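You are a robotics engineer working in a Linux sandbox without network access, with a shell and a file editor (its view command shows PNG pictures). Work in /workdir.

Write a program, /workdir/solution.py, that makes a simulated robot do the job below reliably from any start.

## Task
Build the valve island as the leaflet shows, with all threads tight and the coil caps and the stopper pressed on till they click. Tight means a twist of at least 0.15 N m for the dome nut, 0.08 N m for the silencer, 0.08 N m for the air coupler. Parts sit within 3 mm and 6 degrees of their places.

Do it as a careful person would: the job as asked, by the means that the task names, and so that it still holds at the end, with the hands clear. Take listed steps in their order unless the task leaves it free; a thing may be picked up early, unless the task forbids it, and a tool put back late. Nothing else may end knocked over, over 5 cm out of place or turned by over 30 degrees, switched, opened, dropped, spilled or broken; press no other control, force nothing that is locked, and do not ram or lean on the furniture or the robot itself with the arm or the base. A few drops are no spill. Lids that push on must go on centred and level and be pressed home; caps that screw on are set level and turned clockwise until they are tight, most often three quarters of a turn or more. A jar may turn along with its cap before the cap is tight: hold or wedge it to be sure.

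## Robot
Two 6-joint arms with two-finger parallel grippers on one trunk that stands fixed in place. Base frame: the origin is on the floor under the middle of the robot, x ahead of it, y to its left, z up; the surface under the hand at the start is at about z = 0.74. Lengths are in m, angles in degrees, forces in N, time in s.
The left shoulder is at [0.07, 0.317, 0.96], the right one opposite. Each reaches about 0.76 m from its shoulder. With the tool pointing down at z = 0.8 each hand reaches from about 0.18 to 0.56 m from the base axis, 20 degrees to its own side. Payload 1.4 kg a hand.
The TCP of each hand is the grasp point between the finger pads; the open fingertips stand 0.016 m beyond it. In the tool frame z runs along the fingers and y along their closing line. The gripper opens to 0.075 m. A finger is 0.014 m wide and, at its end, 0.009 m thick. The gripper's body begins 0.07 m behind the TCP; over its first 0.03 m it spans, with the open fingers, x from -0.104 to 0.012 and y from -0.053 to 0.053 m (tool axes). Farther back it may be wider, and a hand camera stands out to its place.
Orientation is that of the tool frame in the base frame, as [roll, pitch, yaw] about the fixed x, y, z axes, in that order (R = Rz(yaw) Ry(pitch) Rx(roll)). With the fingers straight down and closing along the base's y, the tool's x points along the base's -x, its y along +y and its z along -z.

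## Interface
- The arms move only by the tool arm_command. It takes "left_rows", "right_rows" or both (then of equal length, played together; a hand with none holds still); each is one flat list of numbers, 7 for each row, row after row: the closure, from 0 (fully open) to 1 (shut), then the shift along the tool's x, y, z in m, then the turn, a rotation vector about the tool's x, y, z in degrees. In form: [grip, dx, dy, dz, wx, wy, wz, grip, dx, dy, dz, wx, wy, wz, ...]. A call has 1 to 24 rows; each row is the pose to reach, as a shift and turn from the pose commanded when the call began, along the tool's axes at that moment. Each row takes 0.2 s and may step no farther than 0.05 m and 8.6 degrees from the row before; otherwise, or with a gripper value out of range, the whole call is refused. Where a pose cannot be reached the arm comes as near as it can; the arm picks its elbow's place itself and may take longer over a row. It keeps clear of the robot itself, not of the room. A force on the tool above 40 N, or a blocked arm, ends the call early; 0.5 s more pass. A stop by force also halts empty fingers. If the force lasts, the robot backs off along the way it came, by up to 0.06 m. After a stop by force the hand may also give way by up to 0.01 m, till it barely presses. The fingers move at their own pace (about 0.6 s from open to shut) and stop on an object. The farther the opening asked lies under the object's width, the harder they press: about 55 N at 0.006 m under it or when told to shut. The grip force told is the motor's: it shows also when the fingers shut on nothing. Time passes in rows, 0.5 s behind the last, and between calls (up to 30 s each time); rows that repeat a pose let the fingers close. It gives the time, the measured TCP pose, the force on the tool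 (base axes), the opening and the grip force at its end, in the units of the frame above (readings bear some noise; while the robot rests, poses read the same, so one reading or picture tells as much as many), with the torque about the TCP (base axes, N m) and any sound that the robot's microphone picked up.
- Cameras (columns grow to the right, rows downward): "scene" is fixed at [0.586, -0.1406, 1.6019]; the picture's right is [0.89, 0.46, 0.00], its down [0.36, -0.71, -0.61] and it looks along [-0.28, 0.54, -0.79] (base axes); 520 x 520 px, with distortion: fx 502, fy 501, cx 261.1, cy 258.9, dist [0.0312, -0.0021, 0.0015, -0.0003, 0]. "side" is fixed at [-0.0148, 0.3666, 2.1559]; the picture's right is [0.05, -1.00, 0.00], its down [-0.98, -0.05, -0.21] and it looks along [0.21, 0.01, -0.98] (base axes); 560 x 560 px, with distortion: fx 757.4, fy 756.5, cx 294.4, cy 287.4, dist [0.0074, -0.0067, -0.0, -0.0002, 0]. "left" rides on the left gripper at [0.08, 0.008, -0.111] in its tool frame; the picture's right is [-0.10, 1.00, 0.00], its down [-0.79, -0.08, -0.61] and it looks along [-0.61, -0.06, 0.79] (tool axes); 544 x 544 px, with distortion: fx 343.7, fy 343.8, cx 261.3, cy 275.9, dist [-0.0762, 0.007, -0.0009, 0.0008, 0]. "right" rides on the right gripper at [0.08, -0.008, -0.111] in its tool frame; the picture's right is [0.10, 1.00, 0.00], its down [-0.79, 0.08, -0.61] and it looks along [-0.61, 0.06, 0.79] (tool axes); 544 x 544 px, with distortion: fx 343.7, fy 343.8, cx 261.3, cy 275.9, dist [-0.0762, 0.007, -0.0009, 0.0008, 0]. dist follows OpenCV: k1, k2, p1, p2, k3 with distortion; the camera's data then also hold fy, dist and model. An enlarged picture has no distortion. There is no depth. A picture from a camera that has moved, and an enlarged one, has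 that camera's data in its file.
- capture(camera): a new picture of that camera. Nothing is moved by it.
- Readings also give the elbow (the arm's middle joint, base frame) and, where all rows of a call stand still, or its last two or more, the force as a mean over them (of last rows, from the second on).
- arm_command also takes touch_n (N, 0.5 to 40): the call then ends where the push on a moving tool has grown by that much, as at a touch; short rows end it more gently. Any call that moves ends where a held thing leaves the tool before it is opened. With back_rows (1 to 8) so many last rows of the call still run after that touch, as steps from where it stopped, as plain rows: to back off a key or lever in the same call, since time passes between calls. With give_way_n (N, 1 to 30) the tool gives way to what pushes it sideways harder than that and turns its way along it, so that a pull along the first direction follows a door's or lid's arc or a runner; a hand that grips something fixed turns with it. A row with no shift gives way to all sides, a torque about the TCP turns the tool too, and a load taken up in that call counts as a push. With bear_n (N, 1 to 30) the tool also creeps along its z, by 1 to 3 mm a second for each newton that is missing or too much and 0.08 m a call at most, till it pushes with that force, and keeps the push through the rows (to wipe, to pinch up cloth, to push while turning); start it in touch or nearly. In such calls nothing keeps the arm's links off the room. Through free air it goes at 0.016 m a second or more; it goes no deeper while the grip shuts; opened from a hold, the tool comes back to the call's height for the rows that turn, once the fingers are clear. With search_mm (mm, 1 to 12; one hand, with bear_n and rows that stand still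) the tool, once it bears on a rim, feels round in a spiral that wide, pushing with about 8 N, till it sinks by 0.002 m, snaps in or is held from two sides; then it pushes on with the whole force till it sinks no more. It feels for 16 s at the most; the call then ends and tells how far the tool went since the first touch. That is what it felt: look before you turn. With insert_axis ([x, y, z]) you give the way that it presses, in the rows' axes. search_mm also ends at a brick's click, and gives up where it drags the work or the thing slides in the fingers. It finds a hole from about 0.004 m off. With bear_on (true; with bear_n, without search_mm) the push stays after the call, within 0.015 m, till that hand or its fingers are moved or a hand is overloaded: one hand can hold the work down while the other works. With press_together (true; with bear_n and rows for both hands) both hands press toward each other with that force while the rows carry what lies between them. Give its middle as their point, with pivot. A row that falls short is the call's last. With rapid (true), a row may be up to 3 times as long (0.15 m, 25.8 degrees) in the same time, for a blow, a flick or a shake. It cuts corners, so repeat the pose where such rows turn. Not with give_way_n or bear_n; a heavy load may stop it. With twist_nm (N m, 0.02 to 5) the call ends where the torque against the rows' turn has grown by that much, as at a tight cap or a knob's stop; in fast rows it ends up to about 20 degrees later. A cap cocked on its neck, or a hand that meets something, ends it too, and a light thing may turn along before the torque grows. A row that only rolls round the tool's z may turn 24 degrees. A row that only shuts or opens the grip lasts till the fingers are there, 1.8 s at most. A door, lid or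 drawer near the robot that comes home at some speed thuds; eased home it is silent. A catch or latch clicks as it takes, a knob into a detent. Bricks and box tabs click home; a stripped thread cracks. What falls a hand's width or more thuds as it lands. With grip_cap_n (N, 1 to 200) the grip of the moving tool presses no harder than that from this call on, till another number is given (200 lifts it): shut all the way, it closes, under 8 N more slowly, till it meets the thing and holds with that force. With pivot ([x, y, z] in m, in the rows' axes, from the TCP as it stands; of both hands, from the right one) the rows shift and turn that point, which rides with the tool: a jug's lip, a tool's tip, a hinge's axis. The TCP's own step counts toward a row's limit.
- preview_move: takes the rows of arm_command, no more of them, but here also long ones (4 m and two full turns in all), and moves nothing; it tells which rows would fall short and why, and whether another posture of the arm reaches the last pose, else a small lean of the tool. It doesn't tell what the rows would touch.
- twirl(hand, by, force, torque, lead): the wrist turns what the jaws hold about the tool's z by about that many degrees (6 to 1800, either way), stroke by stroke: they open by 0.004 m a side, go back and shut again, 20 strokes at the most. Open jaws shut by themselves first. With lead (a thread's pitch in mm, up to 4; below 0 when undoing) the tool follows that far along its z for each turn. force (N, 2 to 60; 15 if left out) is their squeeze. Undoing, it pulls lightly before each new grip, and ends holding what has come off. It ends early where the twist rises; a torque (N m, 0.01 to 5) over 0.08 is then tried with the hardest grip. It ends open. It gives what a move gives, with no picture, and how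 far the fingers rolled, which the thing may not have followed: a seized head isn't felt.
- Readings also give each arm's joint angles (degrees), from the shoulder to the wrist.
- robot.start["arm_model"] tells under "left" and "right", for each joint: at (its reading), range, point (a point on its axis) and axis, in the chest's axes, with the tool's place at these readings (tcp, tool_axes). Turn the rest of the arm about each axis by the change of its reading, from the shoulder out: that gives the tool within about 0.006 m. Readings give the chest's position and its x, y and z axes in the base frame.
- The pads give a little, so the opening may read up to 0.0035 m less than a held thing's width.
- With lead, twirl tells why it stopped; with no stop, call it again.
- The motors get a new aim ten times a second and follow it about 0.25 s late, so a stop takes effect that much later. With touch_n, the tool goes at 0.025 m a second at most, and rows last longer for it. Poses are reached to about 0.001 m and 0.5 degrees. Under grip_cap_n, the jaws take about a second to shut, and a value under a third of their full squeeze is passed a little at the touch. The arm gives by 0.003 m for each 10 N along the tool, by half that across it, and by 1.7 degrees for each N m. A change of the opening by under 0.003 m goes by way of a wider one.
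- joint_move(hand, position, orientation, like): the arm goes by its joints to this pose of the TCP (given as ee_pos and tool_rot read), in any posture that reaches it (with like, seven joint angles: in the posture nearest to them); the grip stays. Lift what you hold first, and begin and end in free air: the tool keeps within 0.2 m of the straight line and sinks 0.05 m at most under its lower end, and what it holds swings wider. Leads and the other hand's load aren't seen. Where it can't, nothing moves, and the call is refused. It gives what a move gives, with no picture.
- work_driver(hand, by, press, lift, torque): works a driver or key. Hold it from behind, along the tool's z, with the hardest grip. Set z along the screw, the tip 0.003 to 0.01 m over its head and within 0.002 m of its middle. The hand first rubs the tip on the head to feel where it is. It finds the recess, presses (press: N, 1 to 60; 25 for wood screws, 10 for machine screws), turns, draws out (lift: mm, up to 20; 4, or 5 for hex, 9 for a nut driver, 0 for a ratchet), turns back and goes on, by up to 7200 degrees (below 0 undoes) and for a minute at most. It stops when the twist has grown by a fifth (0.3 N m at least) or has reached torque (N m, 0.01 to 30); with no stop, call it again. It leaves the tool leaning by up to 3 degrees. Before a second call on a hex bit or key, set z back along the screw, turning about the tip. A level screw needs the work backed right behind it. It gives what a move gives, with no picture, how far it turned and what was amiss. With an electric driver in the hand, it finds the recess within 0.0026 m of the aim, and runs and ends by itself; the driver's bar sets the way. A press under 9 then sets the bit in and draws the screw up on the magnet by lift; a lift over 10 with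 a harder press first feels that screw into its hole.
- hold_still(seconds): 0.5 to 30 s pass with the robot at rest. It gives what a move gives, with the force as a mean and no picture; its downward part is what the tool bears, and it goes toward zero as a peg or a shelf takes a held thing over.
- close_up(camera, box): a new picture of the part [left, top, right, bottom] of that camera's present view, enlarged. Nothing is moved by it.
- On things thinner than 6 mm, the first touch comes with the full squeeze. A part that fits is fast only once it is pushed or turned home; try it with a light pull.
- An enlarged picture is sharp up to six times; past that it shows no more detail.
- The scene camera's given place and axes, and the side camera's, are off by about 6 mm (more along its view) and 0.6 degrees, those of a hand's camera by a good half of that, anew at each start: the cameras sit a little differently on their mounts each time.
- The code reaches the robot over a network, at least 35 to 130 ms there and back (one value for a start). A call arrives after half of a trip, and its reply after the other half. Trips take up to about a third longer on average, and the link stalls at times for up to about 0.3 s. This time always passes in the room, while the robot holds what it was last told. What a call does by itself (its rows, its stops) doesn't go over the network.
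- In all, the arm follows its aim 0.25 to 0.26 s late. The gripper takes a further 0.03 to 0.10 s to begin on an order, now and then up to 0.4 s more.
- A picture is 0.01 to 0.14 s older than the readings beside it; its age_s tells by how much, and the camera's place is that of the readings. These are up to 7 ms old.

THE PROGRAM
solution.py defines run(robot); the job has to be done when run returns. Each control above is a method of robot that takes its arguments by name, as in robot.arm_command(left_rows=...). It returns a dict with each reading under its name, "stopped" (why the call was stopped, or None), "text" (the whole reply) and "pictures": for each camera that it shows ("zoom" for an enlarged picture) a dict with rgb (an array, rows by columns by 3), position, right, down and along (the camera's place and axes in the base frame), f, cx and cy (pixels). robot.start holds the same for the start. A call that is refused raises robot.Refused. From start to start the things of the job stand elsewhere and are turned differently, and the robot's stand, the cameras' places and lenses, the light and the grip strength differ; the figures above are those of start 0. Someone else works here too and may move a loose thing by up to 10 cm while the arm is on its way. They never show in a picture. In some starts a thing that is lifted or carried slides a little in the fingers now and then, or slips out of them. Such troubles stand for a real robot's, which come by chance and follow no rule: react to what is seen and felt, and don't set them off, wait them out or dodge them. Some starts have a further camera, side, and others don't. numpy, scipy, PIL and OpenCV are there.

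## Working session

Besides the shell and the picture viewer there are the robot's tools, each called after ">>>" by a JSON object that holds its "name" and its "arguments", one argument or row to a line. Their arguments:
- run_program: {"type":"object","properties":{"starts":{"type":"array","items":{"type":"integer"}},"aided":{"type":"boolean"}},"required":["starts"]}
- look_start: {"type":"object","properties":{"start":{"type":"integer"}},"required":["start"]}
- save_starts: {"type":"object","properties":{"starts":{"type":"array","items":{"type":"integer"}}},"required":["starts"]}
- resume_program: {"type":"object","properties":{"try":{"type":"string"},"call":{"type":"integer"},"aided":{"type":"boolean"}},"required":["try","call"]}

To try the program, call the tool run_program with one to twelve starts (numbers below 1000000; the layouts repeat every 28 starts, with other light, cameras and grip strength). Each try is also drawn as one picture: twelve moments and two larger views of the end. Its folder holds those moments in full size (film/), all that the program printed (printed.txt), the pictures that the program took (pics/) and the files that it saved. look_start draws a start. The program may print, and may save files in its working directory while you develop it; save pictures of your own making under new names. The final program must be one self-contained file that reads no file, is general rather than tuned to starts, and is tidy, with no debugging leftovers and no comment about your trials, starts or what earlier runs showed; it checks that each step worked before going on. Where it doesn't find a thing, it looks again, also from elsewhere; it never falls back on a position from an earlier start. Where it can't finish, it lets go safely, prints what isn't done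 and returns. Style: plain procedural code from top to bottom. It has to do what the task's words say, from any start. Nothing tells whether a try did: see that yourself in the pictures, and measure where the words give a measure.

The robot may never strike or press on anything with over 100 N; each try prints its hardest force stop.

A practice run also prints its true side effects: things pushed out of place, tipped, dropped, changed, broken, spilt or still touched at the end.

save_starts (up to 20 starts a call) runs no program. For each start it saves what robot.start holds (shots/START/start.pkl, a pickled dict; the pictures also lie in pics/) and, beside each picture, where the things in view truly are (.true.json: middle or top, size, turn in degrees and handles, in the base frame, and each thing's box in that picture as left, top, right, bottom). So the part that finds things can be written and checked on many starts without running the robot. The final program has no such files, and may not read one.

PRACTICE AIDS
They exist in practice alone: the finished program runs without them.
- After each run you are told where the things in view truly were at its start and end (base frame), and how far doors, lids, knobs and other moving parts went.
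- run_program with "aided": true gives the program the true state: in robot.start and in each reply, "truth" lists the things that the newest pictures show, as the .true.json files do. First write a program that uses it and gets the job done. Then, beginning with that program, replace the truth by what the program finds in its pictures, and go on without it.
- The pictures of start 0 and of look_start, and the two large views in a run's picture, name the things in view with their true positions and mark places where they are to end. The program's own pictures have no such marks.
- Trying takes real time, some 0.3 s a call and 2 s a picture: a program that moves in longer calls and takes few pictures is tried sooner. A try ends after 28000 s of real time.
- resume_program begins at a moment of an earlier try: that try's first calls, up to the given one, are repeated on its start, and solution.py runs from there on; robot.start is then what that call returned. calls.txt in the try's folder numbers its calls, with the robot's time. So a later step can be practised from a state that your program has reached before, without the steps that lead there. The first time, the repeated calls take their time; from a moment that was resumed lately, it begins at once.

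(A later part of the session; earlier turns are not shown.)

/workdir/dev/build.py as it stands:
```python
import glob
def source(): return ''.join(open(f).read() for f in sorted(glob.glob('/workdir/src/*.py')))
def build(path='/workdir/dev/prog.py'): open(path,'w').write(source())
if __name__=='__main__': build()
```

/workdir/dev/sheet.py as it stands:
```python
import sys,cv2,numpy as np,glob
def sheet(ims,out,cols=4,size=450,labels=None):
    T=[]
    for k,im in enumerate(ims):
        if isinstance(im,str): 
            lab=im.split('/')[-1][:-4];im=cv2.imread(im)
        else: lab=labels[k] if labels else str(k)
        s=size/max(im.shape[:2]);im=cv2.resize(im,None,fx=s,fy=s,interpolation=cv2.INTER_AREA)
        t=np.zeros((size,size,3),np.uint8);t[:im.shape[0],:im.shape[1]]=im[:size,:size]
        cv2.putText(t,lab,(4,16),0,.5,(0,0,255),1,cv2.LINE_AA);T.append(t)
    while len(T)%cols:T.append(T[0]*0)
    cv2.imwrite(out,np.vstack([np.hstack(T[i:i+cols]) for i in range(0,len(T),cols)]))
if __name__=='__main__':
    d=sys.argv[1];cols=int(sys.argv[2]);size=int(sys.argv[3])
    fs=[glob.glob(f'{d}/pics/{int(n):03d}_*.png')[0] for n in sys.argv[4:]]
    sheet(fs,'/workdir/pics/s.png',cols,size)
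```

```bash
cd /workdir; cat dev/plan2.py; cat > dev/t.py <<'EOF'
import sys,resource;sys.path.insert(0,'/workdir/dev')
rss=lambda:resource.getrusage(0).ru_maxrss//1024
print(rss())
from util import *
print(rss())
EOF
OMP_NUM_THREADS=1 python dev/t.py; cat dev/util.py
```

```text
from util import *
def load(k):
    cell=pickle.load(open(f'/workdir/dev/inv/{k}.pkl','rb'))
    fix=truth(k)[0].pose@inverse(cell.things[0].pose)
    for t in cell.things:t.pose=fix@t.pose
    set_manifold(cell,cell.things[0].pose,MM);cell.bench=fix@cell.bench
    for t in truth(k)[1:]:
        if shortfall(cell,t.kind)>0 and all(norm((middle_of(t)-middle_of(u))[:2])>.025 for u in cell.things if u.kind==t.kind):cell.things.append(t)
    cell.ground=ConvexHull(np.vstack([apply(t.pose,MODELS[t.kind].corners)[:,:2] for t in cell.things if t.kind!='leaflet'])).equations
    return cell
def desc(p):
    g=p.grasp;T=p.start@g.tool;return '%s%s%s%.0f'%(p.thing.kind,'' if p.seat is not None else '>',p.hand[0].upper(),p.cost)+('' if p.seat is not None else '(t%.0f a%.0f)'%(np.arccos(-T[2,2])/DEG,norm(unshift(inverse(g.tool)@g.squared)[3:])/DEG))
def one(k):
    cell=load(k);s='';t0=time.time();M=cell.things[0].pose;n=0
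    for st in STEPS:
        for seat in st:
            c=loose_parts(cell,seat.kind)
            if not c:
                cell.things.append(Record(kind=seat.kind,pose=M@seat.pose,seat=seat.pose));s+=' ?'+seat.kind;continue
            for i in range(4):
                p=plan_move(cell,c,seat)
                if p is None:t=c[0];s+=' %s--(%.2f,%.2f)'%(seat.kind,*t.pose[:2,3]);break
                t=p.thing
                if p.cost>(9 if p.seat is not None else 17):s+=' '+desc(p)
                if p.seat is not None:break
                cols=obstacles(cell,[t]);spots=free_spots(cell,cols);r=plan_release(cell,p.hand,t,p.grasp.squared,p.grasp.site.width,spots,onward_costs(cell,seat,spots,cols),cols)
                t.pose=r.rest;n+=1;s+='L' if r.rest[2,2]<.9 else ''
            t.seat=seat.pose;t.pose=M@seat.pose
    return '%d %d relays %.0fs'%(k,n,time.time()-t0)+s
if __name__=='__main__':
    from multiprocessing import Pool
    for r in Pool(2).imap(one,[int(a) for a in sys.argv[1:]] or range(28)):print(r,flush=True)
10
102
import sys,pickle,json,time,glob,os;sys.path.insert(0,'/workdir/dev')
import build;build.build()
from prog import *
import prog
from sheet import sheet
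np.set_printoptions(precision=2,suppress=True,linewidth=170)
KIND={'valve manifold':'manifold','valve gasket':'gasket','air valve':'valve','solenoid coil':'coil','clamp bar':'bar','coil cap':'cap','dome nut':'nut','silencer':'silencer','air coupler':'coupler'}
def tthing(t):
    k=KIND[t['name']];m=MODELS[k];R=turn(2,t['yaw']*DEG);p=np.array(t['centre'])-R@m.middle;p[2]=t['foot_top_z'][0];return Record(kind=k,pose=pose(R,p),tilt=t['tilt'],centre=np.array(t['centre']),seat=None)
def truth(k):
    out={}
    for f in glob.glob(f'/workdir/shots/{k%28}/pics/*.true.json'):
        for t in json.load(open(f))['things']:
            if t['name'] in KIND:out[tuple(t['centre'])]=tthing(t)
    return sorted(out.values(),key=lambda t:t.kind!='manifold')
def overlay(v,things,k=1,text=True):
    im=cv2.resize(v.rgb[:,:,::-1],None,fx=k,fy=k,interpolation=cv2.INTER_CUBIC);u=Record(**vars(v));u.f=v.f*k;u.c=(v.c+.5)*k-.5
    for t in things:
        c=paint(np.zeros(im.shape[:2],np.uint8),u,MODELS[t.kind],t.pose);e=(cv2.dilate(c,np.ones((2,2)))!=cv2.erode(c,np.ones((2,2))));im[e]=(255,0,255)
        if text and e.any():
            p=pixels_of(u,middle_of(t));r=getattr(t,'rating',None);cv2.putText(im,t.kind+('' if r is None else ' %d/%d'%(r.fit*100,r.spill*100)),(int(p[0])+8,int(p[1])-8),0,.5,(0,255,255),1,cv2.LINE_AA)
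    return im
def show_edges(v,e,k=1):
    im=cv2.resize(v.rgb[:,:,::-1],None,fx=k,fy=k,interpolation=cv2.INTER_CUBIC)
    for p in e.pixels: cv2.circle(im,tuple(int(round(((x+.5)*k-.5)*16)) for x in p),10,(0,0,255),-1,cv2.LINE_AA,4)
    return im
sys.modules['prog']=prog
def unpack(u):
    v=Record(**vars(u));v.rgb=cv2.imdecode(u.rgb,1);v.hidden=cv2.imdecode(u.hidden,0);return v
def mload(run,n):
    d=pickle.load(open(f'/workdir/runs/{run}/m/{n:03d}.pkl','rb'));d['view']=unpack(d['view']);return Record(**d)
def fit_image(v,fit,k=1):
    im=cv2.resize(v.rgb[:,:,::-1],None,fx=k,fy=k,interpolation=cv2.INTER_CUBIC)
    if fit is not None:
        for p in project(v,apply(fit.pose,fit.edges.points)):cv2.circle(im,tuple(int(round(((x+.5)*k-.5)*16)) for x in p),11,(255,0,255),-1,cv2.LINE_AA,4)
    return im
def pfile(f):
    p=json.load(open(f[:-3]+'json'));p['rgb']=cv2.imread(f)[:,:,::-1];return view_of(p)
def mosaic(run):
    lens=pfile(f'/workdir/runs/{run}/pics/000_scene.png');tiles=[]
    for f in sorted(glob.glob(f'/workdir/runs/{run}/pics/*.png'),key=lambda f:int(f.split('/')[-1].split('_')[0])):
        if '/000_' in f:continue
        t=pfile(f)
        if norm(t.pose[:3,3]-lens.pose[:3,3])>.01:break
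        tiles.append(t)
    v=piece_together(lens,tiles);cell=Record(arms={h:Record(q=FOLDED+[SIDE[h]*PARKED,0,0,0,0,0]) for h in SIDE});hide_robot(cell,v)
    v.table=table_colour(v, table_places(pose(p=on_level(lens, lens.c, TABLE)[0]), (-0.22, 0.22), (-0.22, 0.22), 0.008));return v
RUNS=sorted(os.path.basename(d) for d in glob.glob('/workdir/runs/01[01]_*'))
def drives(run):
    f=open(f'/workdir/runs/{run}/drives.pkl','rb');out=[]
    while 1:
        try:out.append(Record(**pickle.load(f)))
        except EOFError:return out
import re
def replies(run):
    out={}
    for blk in re.split(r'\n(?=\d+ \w+ \{)','\n'+open(f'/workdir/runs/{run}/texts.txt').read()):
        m=re.match(r'(\d+) (\w+)',blk)
        if m and m.group(2)=='arm_command':
            d={}
            for l in blk.split('\n')[1:]:
                if ': ' in l:
                    k,v=l.strip().split(': ',1)
                    try:d[k]=np.array(eval(v))
                    except Exception:d[k]=v
            out[int(m.group(1))]=d
    return out
```

```bash
cd /workdir; (while true; do echo $(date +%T) $(free -m | awk '/Mem/{print $3}'); sleep 20; done > /tmp/mem.log 2>&1 &)
```

```text
(no output)
```

>>> {"name": "run_program", "arguments": {
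  "starts": [29,59,32,33,34,37,67,41,47,50]
}}

```text
start 29: the program ran to its end; ended at 2744 s after 1530 calls; force stops 1, the hardest at 40 N; side effects: none; picture: runs/030_start29/film.png
truly, at the start (base frame, m): valve manifold middle [0.463, -0.036, 0.776], turned -96.0 degrees; valve gasket middle [0.493, 0.27, 0.741], turned -92.0 degrees; air valve middle [0.38, 0.202, 0.764], turned 52.0 degrees; solenoid coil middle [0.397, -0.227, 0.753], turned 6.0 degrees; valve gasket middle [0.452, 0.368, 0.741], turned -45.0 degrees; air valve middle [0.571, 0.083, 0.764], turned 125.0 degrees; solenoid coil middle [0.61, -0.443, 0.753], turned -176.0 degrees; valve gasket middle [0.687, 0.209, 0.741], turned 58.0 degrees; air valve middle [0.567, 0.183, 0.764], turned 44.0 degrees; solenoid coil middle [0.572, -0.156, 0.753], turned -115.0 degrees; clamp bar middle [0.552, -0.296, 0.744], turned 57.0 degrees; coil cap middle [0.444, -0.339, 0.747], turned -103.0 degrees; coil cap middle [0.453, -0.262, 0.747], turned 71.0 degrees; coil cap middle [0.547, -0.22, 0.747], turned 31.0 degrees; dome nut middle [0.706, 0.123, 0.746], turned 134.0 degrees; dome nut middle [0.349, -0.059, 0.746], turned 23.0 degrees
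truly, at the end (base frame, m): valve manifold middle [0.463, -0.036, 0.776], turned -96.0 degrees; valve gasket middle [0.45, -0.035, 0.765], turned 84.0 degrees; air valve middle [0.464, -0.036, 0.791], turned -97.0 degrees; solenoid coil middle [0.493, -0.04, 0.792], turned -98.0 degrees; valve gasket middle [0.456, 0.01, 0.765], turned -96.0 degrees; air valve middle [0.459, -0.082, 0.791], turned -96.0 degrees; solenoid coil middle [0.488, -0.085, 0.792], turned -96.0 degrees; valve gasket middle [0.446, -0.08, 0.765], turned 84.0 degrees; air valve middle [0.469, 0.009, 0.791], turned -96.0 degrees; solenoid coil middle [0.498, 0.006, 0.792], turned -93.0 degrees; clamp bar middle [0.45, -0.034, 0.801], turned 84.0 degrees; coil cap middle [0.482, -0.085, 0.812], turned -154.0 degrees; coil cap middle [0.488, -0.039, 0.812], turned 77.0 degrees; coil cap middle [0.492, 0.007, 0.812], turned 89.0 degrees; dome nut middle [0.442, -0.114, 0.811], turned 107.0 degrees; dome nut middle [0.46, 0.045, 0.811], turned 11.0 degrees
valve: stopped in row 2 (left hand): the held thing left the tool; the commanded pose is now the measured one
coupler: the fingers are held up on their way down
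coupler: the fingers are held up on their way down
coupler: the fingers are held up on their way down
coupler: stopped in row 1 (left hand): the force on the tool passed its limit at 40 N (the readings are from after the stop); the commanded pose is now the measured one
coupler: the fingers are held up on their way down
coupler: the fingers are held up on their way down
coupler: the fingers are held up on their way down
coupler: the fingers missed the coupler
stopper: the stopper does not go onto its seat
The valve island is built.

start 59: the program ran to its end; ended at 849 s after 549 calls; force stops 1, the hardest at 40 N; side effects: none; picture: runs/030_start59/film.png
truly, at the start (base frame, m): valve manifold middle [0.408, -0.215, 0.776], turned -87.0 degrees; valve gasket middle [0.529, 0.102, 0.741], turned 167.0 degrees; air valve middle [0.644, -0.005, 0.764], turned -13.0 degrees; solenoid coil middle [0.678, -0.467, 0.753], turned -142.0 degrees; valve gasket middle [0.443, 0.244, 0.741], turned 92.0 degrees; air valve middle [0.505, -0.014, 0.764], turned -134.0 degrees; solenoid coil middle [0.552, -0.299, 0.753], turned 178.0 degrees; valve gasket middle [0.329, -0.207, 0.741], turned 5.0 degrees; air valve middle [0.608, 0.105, 0.764], turned -151.0 degrees; solenoid coil middle [0.493, -0.42, 0.753], turned 122.0 degrees; clamp bar middle [0.673, -0.171, 0.744], turned 100.0 degrees; coil cap middle [0.675, -0.351, 0.747], turned 144.0 degrees; coil cap middle [0.402, -0.613, 0.747], turned -177.0 degrees; coil cap middle [0.379, -0.395, 0.747], turned 96.0 degrees; dome nut middle [0.32, -0.374, 0.746], turned 60.0 degrees; dome nut middle [0.374, -0.049, 0.746], turned 59.0 degrees
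truly, at the end (base frame, m): valve manifold middle [0.408, -0.215, 0.776], turned -87.0 degrees; valve gasket middle [0.396, -0.215, 0.765], turned 94.0 degrees; air valve middle [0.411, -0.26, 0.791], turned -87.0 degrees; solenoid coil middle [0.678, -0.467, 0.753], turned -142.0 degrees; valve gasket middle [0.398, -0.261, 0.765], turned 92.0 degrees; air valve middle [0.407, -0.169, 0.791], turned -87.0 degrees; solenoid coil middle [0.552, -0.299, 0.753], turned 178.0 degrees; valve gasket middle [0.394, -0.17, 0.765], turned 93.0 degrees; air valve middle [0.409, -0.215, 0.791], turned -87.0 degrees; solenoid coil middle [0.493, -0.42, 0.753], turned 122.0 degrees; clamp bar middle [0.697, -0.163, 0.744], turned 108.0 degrees; coil cap middle [0.675, -0.351, 0.747], turned 144.0 degrees; coil cap middle [0.402, -0.613, 0.747], turned -177.0 degrees; coil cap middle [0.379, -0.395, 0.747], turned 96.0 degrees; dome nut middle [0.32, -0.374, 0.746], turned 60.0 degrees; dome nut middle [0.374, -0.049, 0.746], turned 59.0 degrees
gasket: the fingers are held up on their way down
bar: the fingers are held up on their way down
bar: the fingers are held up on their way down
bar: the fingers missed the bar
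bar: the fingers are held up on their way down
bar: the fingers missed the bar
bar: the fingers are held up on their way down
bar: the fingers are held up on their way down
bar: the fingers are held up on their way down
bar: the fingers are held up on their way down
bar: the fingers missed the bar
bar: the fingers are held up on their way down
bar: the fingers are held up on their way down
bar: the fingers are held up on their way down
bar: the fingers are held up on their way down
Giving up: the bar could not be fitted
Not done: bar, nut, nut, coil, coil, coil, cap, cap, cap, silencer, silencer, coupler, stopper

start 32: the program ran to its end; ended at 733 s after 468 calls; force stops 0; side effects: none; picture: runs/030_start32/film.png
truly, at the start (base frame, m): valve manifold middle [0.467, -0.05, 0.776], turned 81.0 degrees; valve gasket middle [0.673, 0.072, 0.741], turned 74.0 degrees; air valve middle [0.59, 0.192, 0.764], turned -137.0 degrees; solenoid coil middle [0.534, -0.428, 0.753], turned -17.0 degrees; valve gasket middle [0.392, 0.276, 0.741], turned 51.0 degrees; air valve middle [0.721, 0.154, 0.764], turned 38.0 degrees; solenoid coil middle [0.383, -0.364, 0.753], turned 169.0 degrees; valve gasket middle [0.489, 0.191, 0.754], turned 151.0 degrees; air valve middle [0.383, 0.188, 0.764], turned -94.0 degrees; solenoid coil middle [0.441, -0.24, 0.753], turned 41.0 degrees; clamp bar middle [0.573, -0.016, 0.758], turned -88.0 degrees; coil cap middle [0.579, -0.251, 0.747], turned -91.0 degrees; coil cap middle [0.739, -0.158, 0.747], turned 114.0 degrees; coil cap middle [0.358, -0.123, 0.747], turned -110.0 degrees; dome nut middle [0.537, -0.363, 0.746], turned 135.0 degrees; dome nut middle [0.367, -0.026, 0.746], turned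 -17.0 degrees
truly, at the end (base frame, m): valve manifold middle [0.467, -0.05, 0.776], turned 81.0 degrees; valve gasket middle [0.518, -0.285, 0.741], turned 179.0 degrees; air valve middle [0.59, 0.192, 0.764], turned -137.0 degrees; solenoid coil middle [0.534, -0.428, 0.753], turned -17.0 degrees; valve gasket middle [0.471, -0.097, 0.765], turned -98.0 degrees; air valve middle [0.721, 0.154, 0.764], turned 38.0 degrees; solenoid coil middle [0.383, -0.364, 0.753], turned 169.0 degrees; valve gasket middle [0.475, 0.182, 0.752], turned 114.0 degrees; air valve middle [0.383, 0.188, 0.764], turned -94.0 degrees; solenoid coil middle [0.441, -0.24, 0.753], turned 41.0 degrees; clamp bar middle [0.573, -0.016, 0.758], turned -88.0 degrees; coil cap middle [0.579, -0.251, 0.747], turned -91.0 degrees; coil cap middle [0.739, -0.158, 0.747], turned 114.0 degrees; coil cap middle [0.358, -0.123, 0.747], turned -110.0 degrees; dome nut middle [0.537, -0.363, 0.746], turned 135.0 degrees; dome nut middle [0.367, -0.026, 0.746], turned -17.0 degrees
gasket: the gasket has slid too far in the fingers
gasket: the gasket has slid too far in the fingers
gasket: the fingers missed the gasket
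gasket: the gasket has slid too far in the fingers
gasket: the gasket has slid too far in the fingers
gasket: the gasket has slid too far in the fingers
gasket: the gasket has slid too far in the fingers
gasket: the gasket has slid too far in the fingers
gasket: the gasket has slid too far in the fingers
gasket: the gasket has slid too far in the fingers
gasket: the gasket has slid too far in the fingers
gasket: the gasket has slid too far in the fingers
gasket: the fingers missed the gasket
gasket: the gasket has slid too far in the fingers
Giving up: the gasket could not be fitted
Not done: gasket, gasket, valve, valve, valve, bar, nut, nut, coil, coil, coil, cap, cap, cap, silencer, silencer, coupler, stopper

start 33: the program ran to its end; ended at 980 s after 741 calls; force stops 0; side effects: none; picture: runs/030_start33/film.png
truly, at the start (base frame, m): valve manifold middle [0.428, 0.067, 0.776], turned -135.0 degrees; valve gasket middle [0.415, 0.181, 0.741], turned -68.0 degrees; air valve middle [0.718, 0.366, 0.764], turned 152.0 degrees; solenoid coil middle [0.406, -0.099, 0.753], turned -47.0 degrees; valve gasket middle [0.629, 0.369, 0.741], turned -42.0 degrees; air valve middle [0.7, 0.217, 0.764], turned -59.0 degrees; solenoid coil middle [0.321, -0.228, 0.753], turned -122.0 degrees; valve gasket middle [0.325, 0.087, 0.741], turned -111.0 degrees; air valve middle [0.558, 0.29, 0.764], turned -74.0 degrees; solenoid coil middle [0.169, -0.196, 0.753], turned -122.0 degrees; clamp bar middle [0.517, -0.133, 0.76], turned 135.0 degrees; coil cap middle [0.395, 0.158, 0.748], turned -73.0 degrees; coil cap middle [0.438, -0.03, 0.747], turned -116.0 degrees; coil cap middle [0.287, 0.045, 0.747], turned 46.0 degrees; dome nut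 middle [0.339, -0.124, 0.746], turned 12.0 degrees; dome nut middle [0.572, -0.188, 0.746], turned 122.0 degrees
truly, at the end (base frame, m): valve manifold middle [0.428, 0.067, 0.776], turned -135.0 degrees; valve gasket middle [0.42, 0.076, 0.767], turned 45.0 degrees; air valve middle [0.718, 0.366, 0.764], turned 152.0 degrees; solenoid coil middle [0.406, -0.099, 0.753], turned -47.0 degrees; valve gasket middle [0.387, 0.043, 0.765], turned -135.0 degrees; air valve middle [0.427, 0.064, 0.792], turned -135.0 degrees; solenoid coil middle [0.321, -0.228, 0.753], turned -122.0 degrees; valve gasket middle [0.433, 0.091, 0.765], turned -135.0 degrees; air valve middle [0.46, 0.099, 0.79], turned -135.0 degrees; solenoid coil middle [0.169, -0.196, 0.753], turned -122.0 degrees; clamp bar middle [0.517, -0.133, 0.76], turned 135.0 degrees; coil cap middle [0.393, 0.154, 0.749], turned -17.0 degrees; coil cap middle [0.438, -0.03, 0.747], turned -116.0 degrees; coil cap middle [0.287, 0.045, 0.747], turned 46.0 degrees; dome nut middle [0.339, -0.124, 0.746], turned 12.0 degrees; dome nut middle [0.572, -0.188, 0.746], turned 122.0 degrees
gasket: stopped in row 17 (left hand): the held thing left the tool; the commanded pose is now the measured one
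gasket: the gasket is not in the fingers as it was
gasket: the manifold is not where it was
gasket: the manifold is not where it was
gasket: the manifold is not where it was
gasket: the manifold is not where it was
valve: stopped in row 1 (left hand): the held thing left the tool; the commanded pose is now the measured one
valve: the valve is not in the fingers as it was
valve: stopped in row 1 (left hand): the held thing left the tool; the commanded pose is now the measured one
valve: the valve does not sit right
valve: the valve does not sit right
valve: the valve does not sit right
valve: the valve does not sit right
valve: the valve does not sit right
valve: the valve does not sit right
valve: the valve does not sit right
valve: the valve does not sit right
valve: the valve does not sit right
valve: the valve does not sit right
valve: the valve does not sit right
valve: the valve does not sit right
valve: the valve does not sit right
Giving up: the valve could not be fitted
Not done: valve, valve, bar, nut, nut, coil, coil, coil, cap, cap, cap, silencer, silencer, coupler, stopper

start 34: the program ran to its end; ended at 2199 s after 1200 calls; force stops 0; side effects: none; picture: runs/030_start34/film.png
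truly, at the start (base frame, m): valve manifold middle [0.412, 0.027, 0.776], turned -133.0 degrees; valve gasket middle [0.709, 0.2, 0.741], turned 37.0 degrees; air valve middle [0.75, 0.128, 0.764], turned 148.0 degrees; solenoid coil middle [0.154, -0.128, 0.753], turned 145.0 degrees; valve gasket middle [0.577, 0.299, 0.741], turned 142.0 degrees; air valve middle [0.639, 0.083, 0.764], turned -95.0 degrees; solenoid coil middle [0.203, -0.066, 0.753], turned -61.0 degrees; valve gasket middle [0.577, 0.134, 0.741], turned -132.0 degrees; air valve middle [0.696, -0.017, 0.764], turned 152.0 degrees; solenoid coil middle [0.314, 0.061, 0.753], turned 157.0 degrees; clamp bar middle [0.404, -0.176, 0.744], turned 40.0 degrees; coil cap middle [0.3, -0.211, 0.747], turned 158.0 degrees; coil cap middle [0.197, -0.273, 0.747], turned -145.0 degrees; coil cap middle [0.417, -0.104, 0.747], turned -63.0 degrees; dome nut middle [0.364, 0.122, 0.746], turned 156.0 degrees; dome nut middle [0.279, -0.093, 0.746], turned -136.0 degrees
truly, at the end (base frame, m): valve manifold middle [0.412, 0.028, 0.776], turned -134.0 degrees; valve gasket middle [0.371, 0.003, 0.765], turned -133.0 degrees; air valve middle [0.413, 0.027, 0.791], turned -133.0 degrees; solenoid coil middle [0.403, -0.027, 0.792], turned -133.0 degrees; valve gasket middle [0.434, 0.07, 0.765], turned -133.0 degrees; air valve middle [0.381, -0.006, 0.791], turned -133.0 degrees; solenoid coil middle [0.434, 0.007, 0.792], turned -133.0 degrees; valve gasket middle [0.403, 0.037, 0.765], turned -133.0 degrees; air valve middle [0.444, 0.06, 0.791], turned -134.0 degrees; solenoid coil middle [0.466, 0.04, 0.792], turned -133.0 degrees; clamp bar middle [0.403, 0.037, 0.801], turned 46.0 degrees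; coil cap middle [0.43, 0.011, 0.812], turned -169.0 degrees; coil cap middle [0.399, -0.022, 0.812], turned 160.0 degrees; coil cap middle [0.461, 0.044, 0.812], turned -19.0 degrees; dome nut middle [0.348, -0.022, 0.811], turned 93.0 degrees; dome nut middle [0.458, 0.094, 0.811], turned 43.0 degrees
coil: a pose was out of reach
coil: the fingers are held up on their way down
The valve island is built.

start 37: the program ran to its end; ended at 3031 s after 1503 calls; force stops 0; side effects: none; picture: runs/030_start37/film.png
truly, at the start (base frame, m): valve manifold middle [0.468, 0.072, 0.776], turned -89.0 degrees; valve gasket middle [0.659, 0.188, 0.741], turned 4.0 degrees; air valve middle [0.386, 0.41, 0.764], turned 125.0 degrees; solenoid coil middle [0.434, -0.213, 0.753], turned 89.0 degrees; valve gasket middle [0.367, 0.167, 0.741], turned 160.0 degrees; air valve middle [0.545, 0.196, 0.764], turned -178.0 degrees; solenoid coil middle [0.576, -0.208, 0.753], turned -134.0 degrees; valve gasket middle [0.733, 0.193, 0.741], turned -88.0 degrees; air valve middle [0.732, 0.092, 0.764], turned -125.0 degrees; solenoid coil middle [0.504, -0.201, 0.753], turned 142.0 degrees; clamp bar middle [0.56, 0.381, 0.744], turned 48.0 degrees; coil cap middle [0.563, -0.108, 0.747], turned -16.0 degrees; coil cap middle [0.48, -0.264, 0.747], turned -62.0 degrees; coil cap middle [0.437, -0.314, 0.747], turned 11.0 degrees; dome nut middle [0.739, -0.092, 0.746], turned -121.0 degrees; dome nut middle [0.459, -0.116, 0.746], turned 101.0 degrees
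truly, at the end (base frame, m): valve manifold middle [0.468, 0.072, 0.776], turned -89.0 degrees; valve gasket middle [0.456, 0.072, 0.765], turned -88.0 degrees; air valve middle [0.47, 0.026, 0.791], turned -89.0 degrees; solenoid coil middle [0.434, -0.213, 0.753], turned 89.0 degrees; valve gasket middle [0.455, 0.118, 0.765], turned 91.0 degrees; air valve middle [0.468, 0.118, 0.791], turned -89.0 degrees; solenoid coil middle [0.576, -0.208, 0.753], turned -134.0 degrees; valve gasket middle [0.458, 0.026, 0.765], turned 92.0 degrees; air valve middle [0.47, 0.072, 0.791], turned -89.0 degrees; solenoid coil middle [0.504, -0.201, 0.753], turned 142.0 degrees; clamp bar middle [0.456, 0.072, 0.802], turned -89.0 degrees; coil cap middle [0.563, -0.108, 0.747], turned -16.0 degrees; coil cap middle [0.48, -0.264, 0.747], turned -62.0 degrees; coil cap middle [0.437, -0.314, 0.747], turned 11.0 degrees; dome nut middle [0.455, 0.152, 0.811], turned -137.0 degrees; silencer middle [0.405, 0.263, 0.759], turned -155.0 degrees
valve: the valve is not in the fingers as it was
valve: the valve is not in the fingers as it was
nut: stopped in row 4 (left hand): the held thing left the tool; the commanded pose is now the measured one
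nut: no nut is to be found
nut: no nut is to be found
nut: no nut is to be found
nut: no nut is to be found
nut: no nut is to be found
nut: no nut is to be found
nut: no nut is to be found
nut: no nut is to be found
nut: no nut is to be found
nut: no nut is to be found
nut: no nut is to be found
nut: no nut is to be found
nut: no nut is to be found
Giving up: the nut could not be fitted
Not done: nut, coil, coil, coil, cap, cap, cap, silencer, silencer, coupler, stopper

start 67: the program ran to its end; ended at 2056 s after 979 calls; force stops 0; side effects: none; picture: runs/030_start67/film.png
truly, at the start (base frame, m): valve manifold middle [0.451, -0.077, 0.776], turned -46.0 degrees; valve gasket middle [0.293, 0.289, 0.741], turned 159.0 degrees; air valve middle [0.325, -0.078, 0.764], turned -119.0 degrees; solenoid coil middle [0.392, -0.134, 0.753], turned 14.0 degrees; valve gasket middle [0.428, 0.159, 0.741], turned 163.0 degrees; air valve middle [0.252, -0.015, 0.764], turned 0.0 degrees; solenoid coil middle [0.699, -0.231, 0.753], turned 118.0 degrees; valve gasket middle [0.462, 0.271, 0.741], turned 41.0 degrees; air valve middle [0.406, 0.35, 0.764], turned 31.0 degrees; solenoid coil middle [0.622, -0.28, 0.753], turned 3.0 degrees; clamp bar middle [0.305, 0.165, 0.744], turned -39.0 degrees; coil cap middle [0.586, -0.206, 0.747], turned 59.0 degrees; coil cap middle [0.612, -0.357, 0.747], turned 50.0 degrees; coil cap middle [0.451, -0.202, 0.747], turned 39.0 degrees; dome nut middle [0.74, -0.311, 0.746], turned 98.0 degrees; dome nut middle [0.516, -0.288, 0.746], turned -97.0 degrees
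truly, at the end (base frame, m): valve manifold middle [0.45, -0.077, 0.776], turned -51.0 degrees; valve gasket middle [0.47, -0.12, 0.765], turned 129.0 degrees; air valve middle [0.422, -0.041, 0.791], turned -51.0 degrees; solenoid coil middle [0.28, -0.01, 0.753], turned 3.0 degrees; valve gasket middle [0.441, -0.084, 0.765], turned 130.0 degrees; air valve middle [0.451, -0.076, 0.791], turned -51.0 degrees; solenoid coil middle [0.321, 0.021, 0.753], turned -28.0 degrees; valve gasket middle [0.412, -0.049, 0.765], turned -51.0 degrees; air valve middle [0.48, -0.112, 0.791], turned -51.0 degrees; solenoid coil middle [0.474, -0.057, 0.792], turned -50.0 degrees; clamp bar middle [0.441, -0.085, 0.801], turned -51.0 degrees; coil cap middle [0.586, -0.206, 0.747], turned 59.0 degrees; coil cap middle [0.612, -0.357, 0.747], turned 50.0 degrees; coil cap middle [0.451, -0.202, 0.747], turned 39.0 degrees; dome nut middle [0.491, -0.147, 0.811], turned -174.0 degrees; dome nut middle [0.391, -0.022, 0.811], turned -115.0 degrees
nut: stopped in row 17 (right hand): the arm was blocked; the commanded pose is now the measured one
coil: the coil does not go onto its seat
coil: the manifold is not where it was
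coil: a pose was out of reach
coil: the manifold is not where it was
coil: stopped in row 7 (right hand): the arm was blocked; the commanded pose is now the measured one
coil: the controller broke the call off; the robot may have moved
Giving up: the coil could not be fitted
Not done: coil, cap, cap, cap, silencer, silencer, coupler, stopper

start 41: the program ran to its end; ended at 518 s after 325 calls; force stops 0; side effects: none; picture: runs/030_start41/film.png
truly, at the start (base frame, m): valve manifold middle [0.411, -0.053, 0.776], turned -51.0 degrees; valve gasket middle [0.224, 0.107, 0.741], turned -148.0 degrees; air valve middle [0.612, 0.226, 0.764], turned -59.0 degrees; solenoid coil middle [0.713, -0.116, 0.753], turned 24.0 degrees; valve gasket middle [0.358, 0.212, 0.741], turned 36.0 degrees; air valve middle [0.359, 0.358, 0.764], turned -23.0 degrees; solenoid coil middle [0.7, 0.139, 0.753], turned 31.0 degrees; valve gasket middle [0.155, 0.26, 0.741], turned -59.0 degrees; air valve middle [0.424, 0.169, 0.764], turned -52.0 degrees; solenoid coil middle [0.598, -0.075, 0.753], turned -137.0 degrees; clamp bar middle [0.551, 0.077, 0.751], turned -49.0 degrees; coil cap middle [0.65, -0.221, 0.747], turned -46.0 degrees; coil cap middle [0.465, 0.019, 0.747], turned 108.0 degrees; coil cap middle [0.598, -0.248, 0.747], turned -96.0 degrees; dome nut middle [0.687, -0.164, 0.746], turned 97.0 degrees; dome nut middle [0.718, -0.282, 0.746], turned -86.0 degrees
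truly, at the end (base frame, m): valve manifold middle [0.411, -0.053, 0.776], turned -52.0 degrees; valve gasket middle [0.402, -0.061, 0.765], turned 128.0 degrees; air valve middle [0.612, 0.226, 0.764], turned -59.0 degrees; solenoid coil middle [0.713, -0.116, 0.753], turned 24.0 degrees; valve gasket middle [0.373, -0.024, 0.765], turned -51.0 degrees; air valve middle [0.359, 0.358, 0.764], turned -23.0 degrees; solenoid coil middle [0.7, 0.139, 0.753], turned 31.0 degrees; valve gasket middle [0.155, 0.26, 0.741], turned -59.0 degrees; air valve middle [0.424, 0.169, 0.764], turned -52.0 degrees; solenoid coil middle [0.598, -0.075, 0.753], turned -137.0 degrees; clamp bar middle [0.551, 0.077, 0.751], turned -49.0 degrees; coil cap middle [0.65, -0.221, 0.747], turned -46.0 degrees; coil cap middle [0.465, 0.019, 0.747], turned 108.0 degrees; coil cap middle [0.598, -0.248, 0.747], turned -96.0 degrees; dome nut middle [0.687, -0.164, 0.746], turned 97.0 degrees; dome nut middle [0.718, -0.282, 0.746], turned -86.0 degrees
gasket: the fingers are held up on their way down
gasket: the fingers are held up on their way down
gasket: the fingers are held up on their way down
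gasket: the fingers are held up on their way down
gasket: the fingers are held up on their way down
gasket: the fingers are held up on their way down
gasket: a pose was out of reach
gasket: the fingers are held up on their way down
gasket: the fingers are held up on their way down
Giving up: the gasket could not be fitted
Not done: gasket, valve, valve, valve, bar, nut, nut, coil, coil, coil, cap, cap, cap, silencer, silencer, coupler, stopper

start 47: the program ran to its end; ended at 4340 s after 2165 calls; force stops 0; side effects: vi silencer1 on the floor; picture: runs/030_start47/film.png
truly, at the start (base frame, m): valve manifold middle [0.467, -0.056, 0.776], turned -89.0 degrees; valve gasket middle [0.534, 0.288, 0.741], turned -92.0 degrees; air valve middle [0.592, 0.078, 0.764], turned 63.0 degrees; solenoid coil middle [0.549, -0.413, 0.753], turned -25.0 degrees; valve gasket middle [0.39, 0.279, 0.741], turned -82.0 degrees; air valve middle [0.602, 0.189, 0.764], turned -80.0 degrees; solenoid coil middle [0.371, -0.266, 0.753], turned 3.0 degrees; valve gasket middle [0.364, 0.045, 0.741], turned 67.0 degrees; air valve middle [0.413, 0.347, 0.764], turned -66.0 degrees; solenoid coil middle [0.412, -0.423, 0.753], turned -16.0 degrees; clamp bar middle [0.734, -0.123, 0.744], turned -110.0 degrees; coil cap middle [0.549, -0.158, 0.747], turned 145.0 degrees; coil cap middle [0.474, -0.383, 0.747], turned -149.0 degrees; coil cap middle [0.469, -0.25, 0.747], turned -114.0 degrees; dome nut middle [0.439, -0.344, 0.746], turned -156.0 degrees; dome nut middle [0.671, -0.19, 0.746], turned -71.0 degrees
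truly, at the end (base frame, m): valve manifold middle [0.432, -0.042, 0.776], turned -106.0 degrees; valve gasket middle [0.408, -0.083, 0.765], turned -105.0 degrees; air valve middle [0.42, -0.087, 0.791], turned -105.0 degrees; solenoid coil middle [0.449, -0.095, 0.792], turned -107.0 degrees; valve gasket middle [0.42, -0.039, 0.765], turned -105.0 degrees; air valve middle [0.433, -0.042, 0.791], turned -105.0 degrees; solenoid coil middle [0.474, -0.007, 0.792], turned -106.0 degrees; valve gasket middle [0.432, 0.005, 0.765], turned 74.0 degrees; air valve middle [0.445, 0.001, 0.791], turned -106.0 degrees; solenoid coil middle [0.461, -0.05, 0.792], turned -107.0 degrees; clamp bar middle [0.419, -0.039, 0.801], turned -106.0 degrees; coil cap middle [0.443, -0.093, 0.812], turned 160.0 degrees; coil cap middle [0.456, -0.049, 0.812], turned -103.0 degrees; coil cap middle [0.468, -0.005, 0.812], turned -53.0 degrees; dome nut middle [0.441, 0.038, 0.811], turned 102.0 degrees; dome nut middle [0.399, -0.116, 0.811], turned -120.0 degrees
bar: the fingers missed the bar
silencer: a pose was out of reach
silencer: no grasp is open on a silencer
silencer: no silencer is to be found
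silencer: no silencer is to be found
silencer: no silencer is to be found
silencer: no silencer is to be found
silencer: no silencer is to be found
silencer: no silencer is to be found
silencer: no silencer is to be found
silencer: no silencer is to be found
silencer: no silencer is to be found
silencer: no silencer is to be found
silencer: no silencer is to be found
silencer: no silencer is to be found
silencer: no silencer is to be found
silencer: no silencer is to be found
silencer: no silencer is to be found
Giving up: the silencer could not be fitted
Not done: silencer, coupler, stopper

start 50: the program ran to its end; ended at 1548 s after 838 calls; force stops 0; side effects: none; picture: runs/030_start50/film.png
truly, at the start (base frame, m): valve manifold middle [0.484, -0.066, 0.776], turned -87.0 degrees; valve gasket middle [0.438, 0.368, 0.741], turned -170.0 degrees; air valve middle [0.621, 0.287, 0.764], turned 63.0 degrees; solenoid coil middle [0.451, -0.298, 0.753], turned -124.0 degrees; valve gasket middle [0.381, 0.281, 0.741], turned 176.0 degrees; air valve middle [0.726, -0.06, 0.764], turned 41.0 degrees; solenoid coil middle [0.429, -0.371, 0.753], turned -140.0 degrees; valve gasket middle [0.555, 0.13, 0.741], turned -98.0 degrees; air valve middle [0.55, 0.209, 0.764], turned -96.0 degrees; solenoid coil middle [0.381, -0.034, 0.753], turned -32.0 degrees; clamp bar middle [0.615, 0.073, 0.744], turned -89.0 degrees; coil cap middle [0.383, -0.237, 0.747], turned 68.0 degrees; coil cap middle [0.589, -0.306, 0.747], turned -119.0 degrees; coil cap middle [0.496, -0.335, 0.747], turned -179.0 degrees; dome nut middle [0.397, 0.084, 0.746], turned -68.0 degrees; dome nut middle [0.579, -0.228, 0.746], turned 19.0 degrees
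truly, at the end (base frame, m): valve manifold middle [0.485, -0.065, 0.776], turned -88.0 degrees; valve gasket middle [0.471, -0.02, 0.765], turned 93.0 degrees; air valve middle [0.488, -0.111, 0.791], turned -87.0 degrees; solenoid coil middle [0.516, -0.064, 0.792], turned -87.0 degrees; valve gasket middle [0.473, -0.066, 0.765], turned 93.0 degrees; air valve middle [0.486, -0.065, 0.791], turned -87.0 degrees; solenoid coil middle [0.504, -0.087, 0.78], turned -87.0 degrees; valve gasket middle [0.475, -0.111, 0.765], turned -87.0 degrees; air valve middle [0.484, -0.019, 0.791], turned -87.0 degrees; solenoid coil middle [0.513, -0.018, 0.792], turned -88.0 degrees; clamp bar middle [0.472, -0.066, 0.801], turned -88.0 degrees; coil cap middle [0.383, -0.237, 0.747], turned 68.0 degrees; coil cap middle [0.589, -0.306, 0.747], turned -119.0 degrees; coil cap middle [0.496, -0.335, 0.747], turned -179.0 degrees; dome nut middle [0.469, 0.014, 0.811], turned -130.0 degrees; dome nut middle [0.476, -0.146, 0.811], turned 46.0 degrees
coil: the coil does not sit right
coil: no grasp is open on a coil
coil: no grasp is open on a coil
coil: no grasp is open on a coil
coil: no grasp is open on a coil
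coil: no grasp is open on a coil
coil: no grasp is open on a coil
coil: no grasp is open on a coil
coil: no grasp is open on a coil
coil: no grasp is open on a coil
coil: no grasp is open on a coil
coil: no grasp is open on a coil
coil: no grasp is open on a coil
Giving up: the coil could not be fitted
Not done: coil, cap, cap, cap, silencer, silencer, coupler, stopper
```

```bash
cd /workdir; sort -k2 -n /tmp/mem.log | tail -1; pkill -f "mem.log"; python dev/sm.py 030; cat dev/cl.py
```

```text
13:30:54 1726
030_start29 t=2744/5323/354  open88 gas gas gas val(r6 !134 stopped in row 2 (left hand): the held thing l<arrive,travel> s r6) val(r5) val(r7) bar(e2) nut(23x2318) nut(r9 17x2137) coi coi(e3) coi(r5) cap cap cap sil(e2 18x1074) sil(r8 10x1076) cou(r35 !1040 the fingers are held up on their way down<fetch,take> s r36 !1062 the fingers are held up on their way down<fetch,take> s r38 !1084 the fingers are held up on their way down<fetch,take> s r37 !1104 stopped in row 1 (left hand): the force on the<reach_grip,glide> s r29 r39 !1125 the fingers are held up on their way down<fetch,take> s r41 !1143 the fingers are held up on their way down<fetch,take> s r31 s s r37 !1176 the fingers are held up on their way down<fetch,take> s r36 s s r41 !1211 the fingers missed the coupler<fetch,take> s r41 r7 18x1078) sto(!1456 the stopper does not go onto its seat<fetch> s r9 s e6) 
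030_start32 t=733/882/95  open87 gas | gasket r12 !107 the gasket has slid too far in the fingers<fetch> s !134 the gasket has slid too far in the fingers<fetch> s r16 !161 the fingers missed the gasket<fetch,take> s !184 the gasket has slid too far in the fingers<fetch> s s !214 the gasket has slid too far in the fingers<fetch> s !242 the gasket has slid too far in the fingers<fetch> s !270 the gasket has slid too far in the fingers<fetch> s !298 the gasket has slid too far in the fingers<fetch> s !326 the gasket has slid too far in the fingers<fetch> s !354 the gasket has slid too far in the fingers<fetch> s !382 the gasket has slid too far in the fingers<fetch> s !410 the gasket has slid too far in the fingers<fetch> s r19 !
030_start33 t=980/1501/152  open85 gas gas(!86 stopped in row 17 (left hand): the held thing <arrive,travel> !89 the gasket is not in the fingers as it was<free_hands,put_aside> s) gas(!141 the manifold is not where it was<enter,look_at_seat> s !178 the manifold is not where it was<enter,look_at_seat> s !222 the manifold is not where it was<enter,look_at_seat> s !259 the manifold is not where it was<enter,look_at_seat> s) val(!312 stopped in row 1 (left hand): the held thing l<arrive,travel> s) | valve r9 !369 the valve is not in the fingers as it was<fetch,take> !370 stopped in row 1 (left hand): the held thing l<free_hands,glide> s !410 the valve does not sit right<> s !430 the valve does not sit right<> s !469 the valve does not sit right<> s !489 the valve does not sit right<> s !527 the valve does not sit right<> s !547 the valve does not sit right<> s !566 the valve does not sit right<> s !604 the valve does not sit right<> s !624 the valve does not sit right<> s !643 the valve does not sit right<> s !681 the valve does not sit right<> s !720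 the valve does not sit right<> s !740 the valve does not sit right<>
030_start34 t=2198/4275/239  open86 gas gas(e3) gas(r12) val(r6 s r10) val(r10) val(r7) bar nut(19x2315) nut(17x2125) coi(e2) coi coi(r15 r18 !658 a pose was out of reach<arrive,travel> s r27 s s r21 s s r23 s s r24 !713 the fingers are held up on their way down<fetch,take> s r25 r26 e2) cap cap(e2) cap(e4) sil(13x1071) sil(e2 9x1080) cou(14x1078) sto(r10) 
030_start37 t=3031/4360/356  open76 gas gas gas(r13) val val(r7 !170 the valve is not in the fingers as it was<fetch,put_aside> !175 the valve is not in the fingers as it was<free_hands,put_aside> s) val(r6) bar nut(279  thud !279 stopped in row 4 (left hand): the held thing l<arrive,travel> s r14 16x2336) | nut s s.. !527 no nut is to be found<> s.. !603 no nut is to be found<> s.. !673 no nut is to be found<> s.. !745 no nut is to be found<> s.. !819 no nut is to be found<> s.. !891 no nut is to be found<> s.. !960 no nut is to be found<> s.. r14 s.. !1060 no nut is to be found<> s.. !1137 no nut is to be found<> s.. r18 s.. !1247 no nut is to be found<> s.. !1326 no nut is to be found<> s.. r18 s.. !1432 no nut is to be found<> s.. !1502 no nut is to be found<>
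030_start41 t=518/685/144  open125 gas gas | gasket r16 !118 the fingers are held up on their way down<fetch,take> s r19 !134 the fingers are held up on their way down<fetch,take> s r20 !150 the fingers are held up on their way down<fetch,take> s r22 s s r25 !179 the fingers are held up on their way down<fetch,take> s r27 !195 the fingers are held up on their way down<fetch,take> s r29 s s r30 !224 the fingers are held up on their way down<fetch,take> s r32 s s r34 !249 a pose was out of reach<arrive,travel> s r36 !265 the fingers are held up on their way down<fetch,take> s r38 s s r39 r41 !296 the fingers are held up on their way down<fetch,take> s r42 s s r44 s
030_start47 t=4340/6227/405  open85 gas gas gas(e2) val(e2) val val(r6) bar(r22 !222 the fingers missed the bar<fetch,take> s r21) nut(23x2305) nut(r11 688  thud, thud 32x2263) coi coi(e2) coi(e9) cap cap cap sil(r13 !869 a pose was out of reach<arrive,travel> s r17 20x1073) | silencer !1051 no grasp is open on a silencer<> s.. !1131 no silencer is to be found<> s.. !1203 no silencer is to be found<> s.. !1276 no silencer is to be found<> s.. !1351 no silencer is to be found<> s.. !1425 no silencer is to be found<> s.. !1497 no silencer is to be found<> s.. !1572 no silencer is to be found<> s.. !1643 no silencer is to be found<> s.. !1713 no silencer is to be found<> s.. !1796 no silencer is to be found<> s.. !1869 no silencer is to be found<> s.. !1945 no silencer is to be found<> s.. !2016 no silencer is to be found<> s.. !2096 no silencer is to be found<> s.. !2164 no silencer is to be found<>
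030_start50 t=1497/3261/361  open79 gas gas(e2) gas(e3) val val(r10) val(r7) bar(r13) nut(24x2325) nut(16x2135) coi coi(e5) | coil e4 !718 the coil does not sit right<> s r21 s r20 !734 no grasp is open on a coil<> s !745 no grasp is open on a coil<> s !753 no grasp is open on a coil<> s !761 no grasp is open on a coil<> s !769 no grasp is open on a coil<> s !777 no grasp is open on a coil<> s !785 no grasp is open on a coil<> s r21 !796 no grasp is open on a coil<> s s !814 no grasp is open on a coil<> s !822 no grasp is open on a coil<> s !830 no grasp is open on a coil<> s !838 no grasp is open on a coil<>
030_start59 t=849/1020/102  open105 gas(!65 the fingers are held up on their way down<fetch,take> s) gas(e4) gas(r10) val val(r6) val(r9) | bar r19 !281 the fingers are held up on their way down<fetch,take> s r19 !299 the fingers are held up on their way down<fetch,take> s r19 !318 the fingers missed the bar<fetch,take> s r21 !337 the fingers are held up on their way down<fetch,take> s r21 !356 the fingers missed the bar<fetch,take> s r23 r24 !377 the fingers are held up on their way down<fetch,take> s r24 !395 the fingers are held up on their way down<fetch,take> s r25 !415 the fingers are held up on their way down<fetch,take> s r27 !433 the fingers are held up on their way down<fetch,take> s r25 !453 the fingers missed the bar<fetch,take> s r27 !475 the fingers are held up on their way down<fetch,take> s r28 !493 the fingers
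030_start67 t=2056/4416/475  open87 gas gas(e10) gas val val val(r6) bar nut(16x2333) nut(r9 s r14 s s r11 r12 r13 !451 stopped in row 17 (right hand): the arm was bl<arrive,travel> s 17x2161) coi(!681 the coil does not go onto its seat<fetch> s) coi(r5) | coil r7 !780 the manifold is not where it was<enter,look_at_seat> !781 a pose was out of reach<look_at,travel> s !811 the manifold is not where it was<enter,look_at_seat> s !846 stopped in row 7 (right hand): the arm was blo<enter,close_in> s r12 s s r15 s r13 s r13 !890 MISHAP Refused('the controller broke the call <call,call> s r17 s s r18 s s r17 r12 s s r18 r15 r14
# cl.py RUN FROM TO [exclude regex]: log lines between two calls
import sys,re,glob
d=glob.glob('/workdir/runs/%s'%sys.argv[1].replace('_','_start'))[0];a,b=int(sys.argv[2]),int(sys.argv[3]);ex=sys.argv[4] if len(sys.argv)>4 else 'zzzz'
for l in open(d+'/log.txt'):
    m=re.match(r'\[(\d+) [^\]]*\] (.*)',l)
    if m and a<=int(m[1])<=b and not re.search(ex,m[2]):
        x=re.sub(r'(\.\d)\d(?=[ \]])',r'\1',m[2]);print(m[1],re.sub(r'\s+',' ',x).replace('[ ','[').replace(' ]',']').replace("{'free': False}",'').strip()[:150])
```

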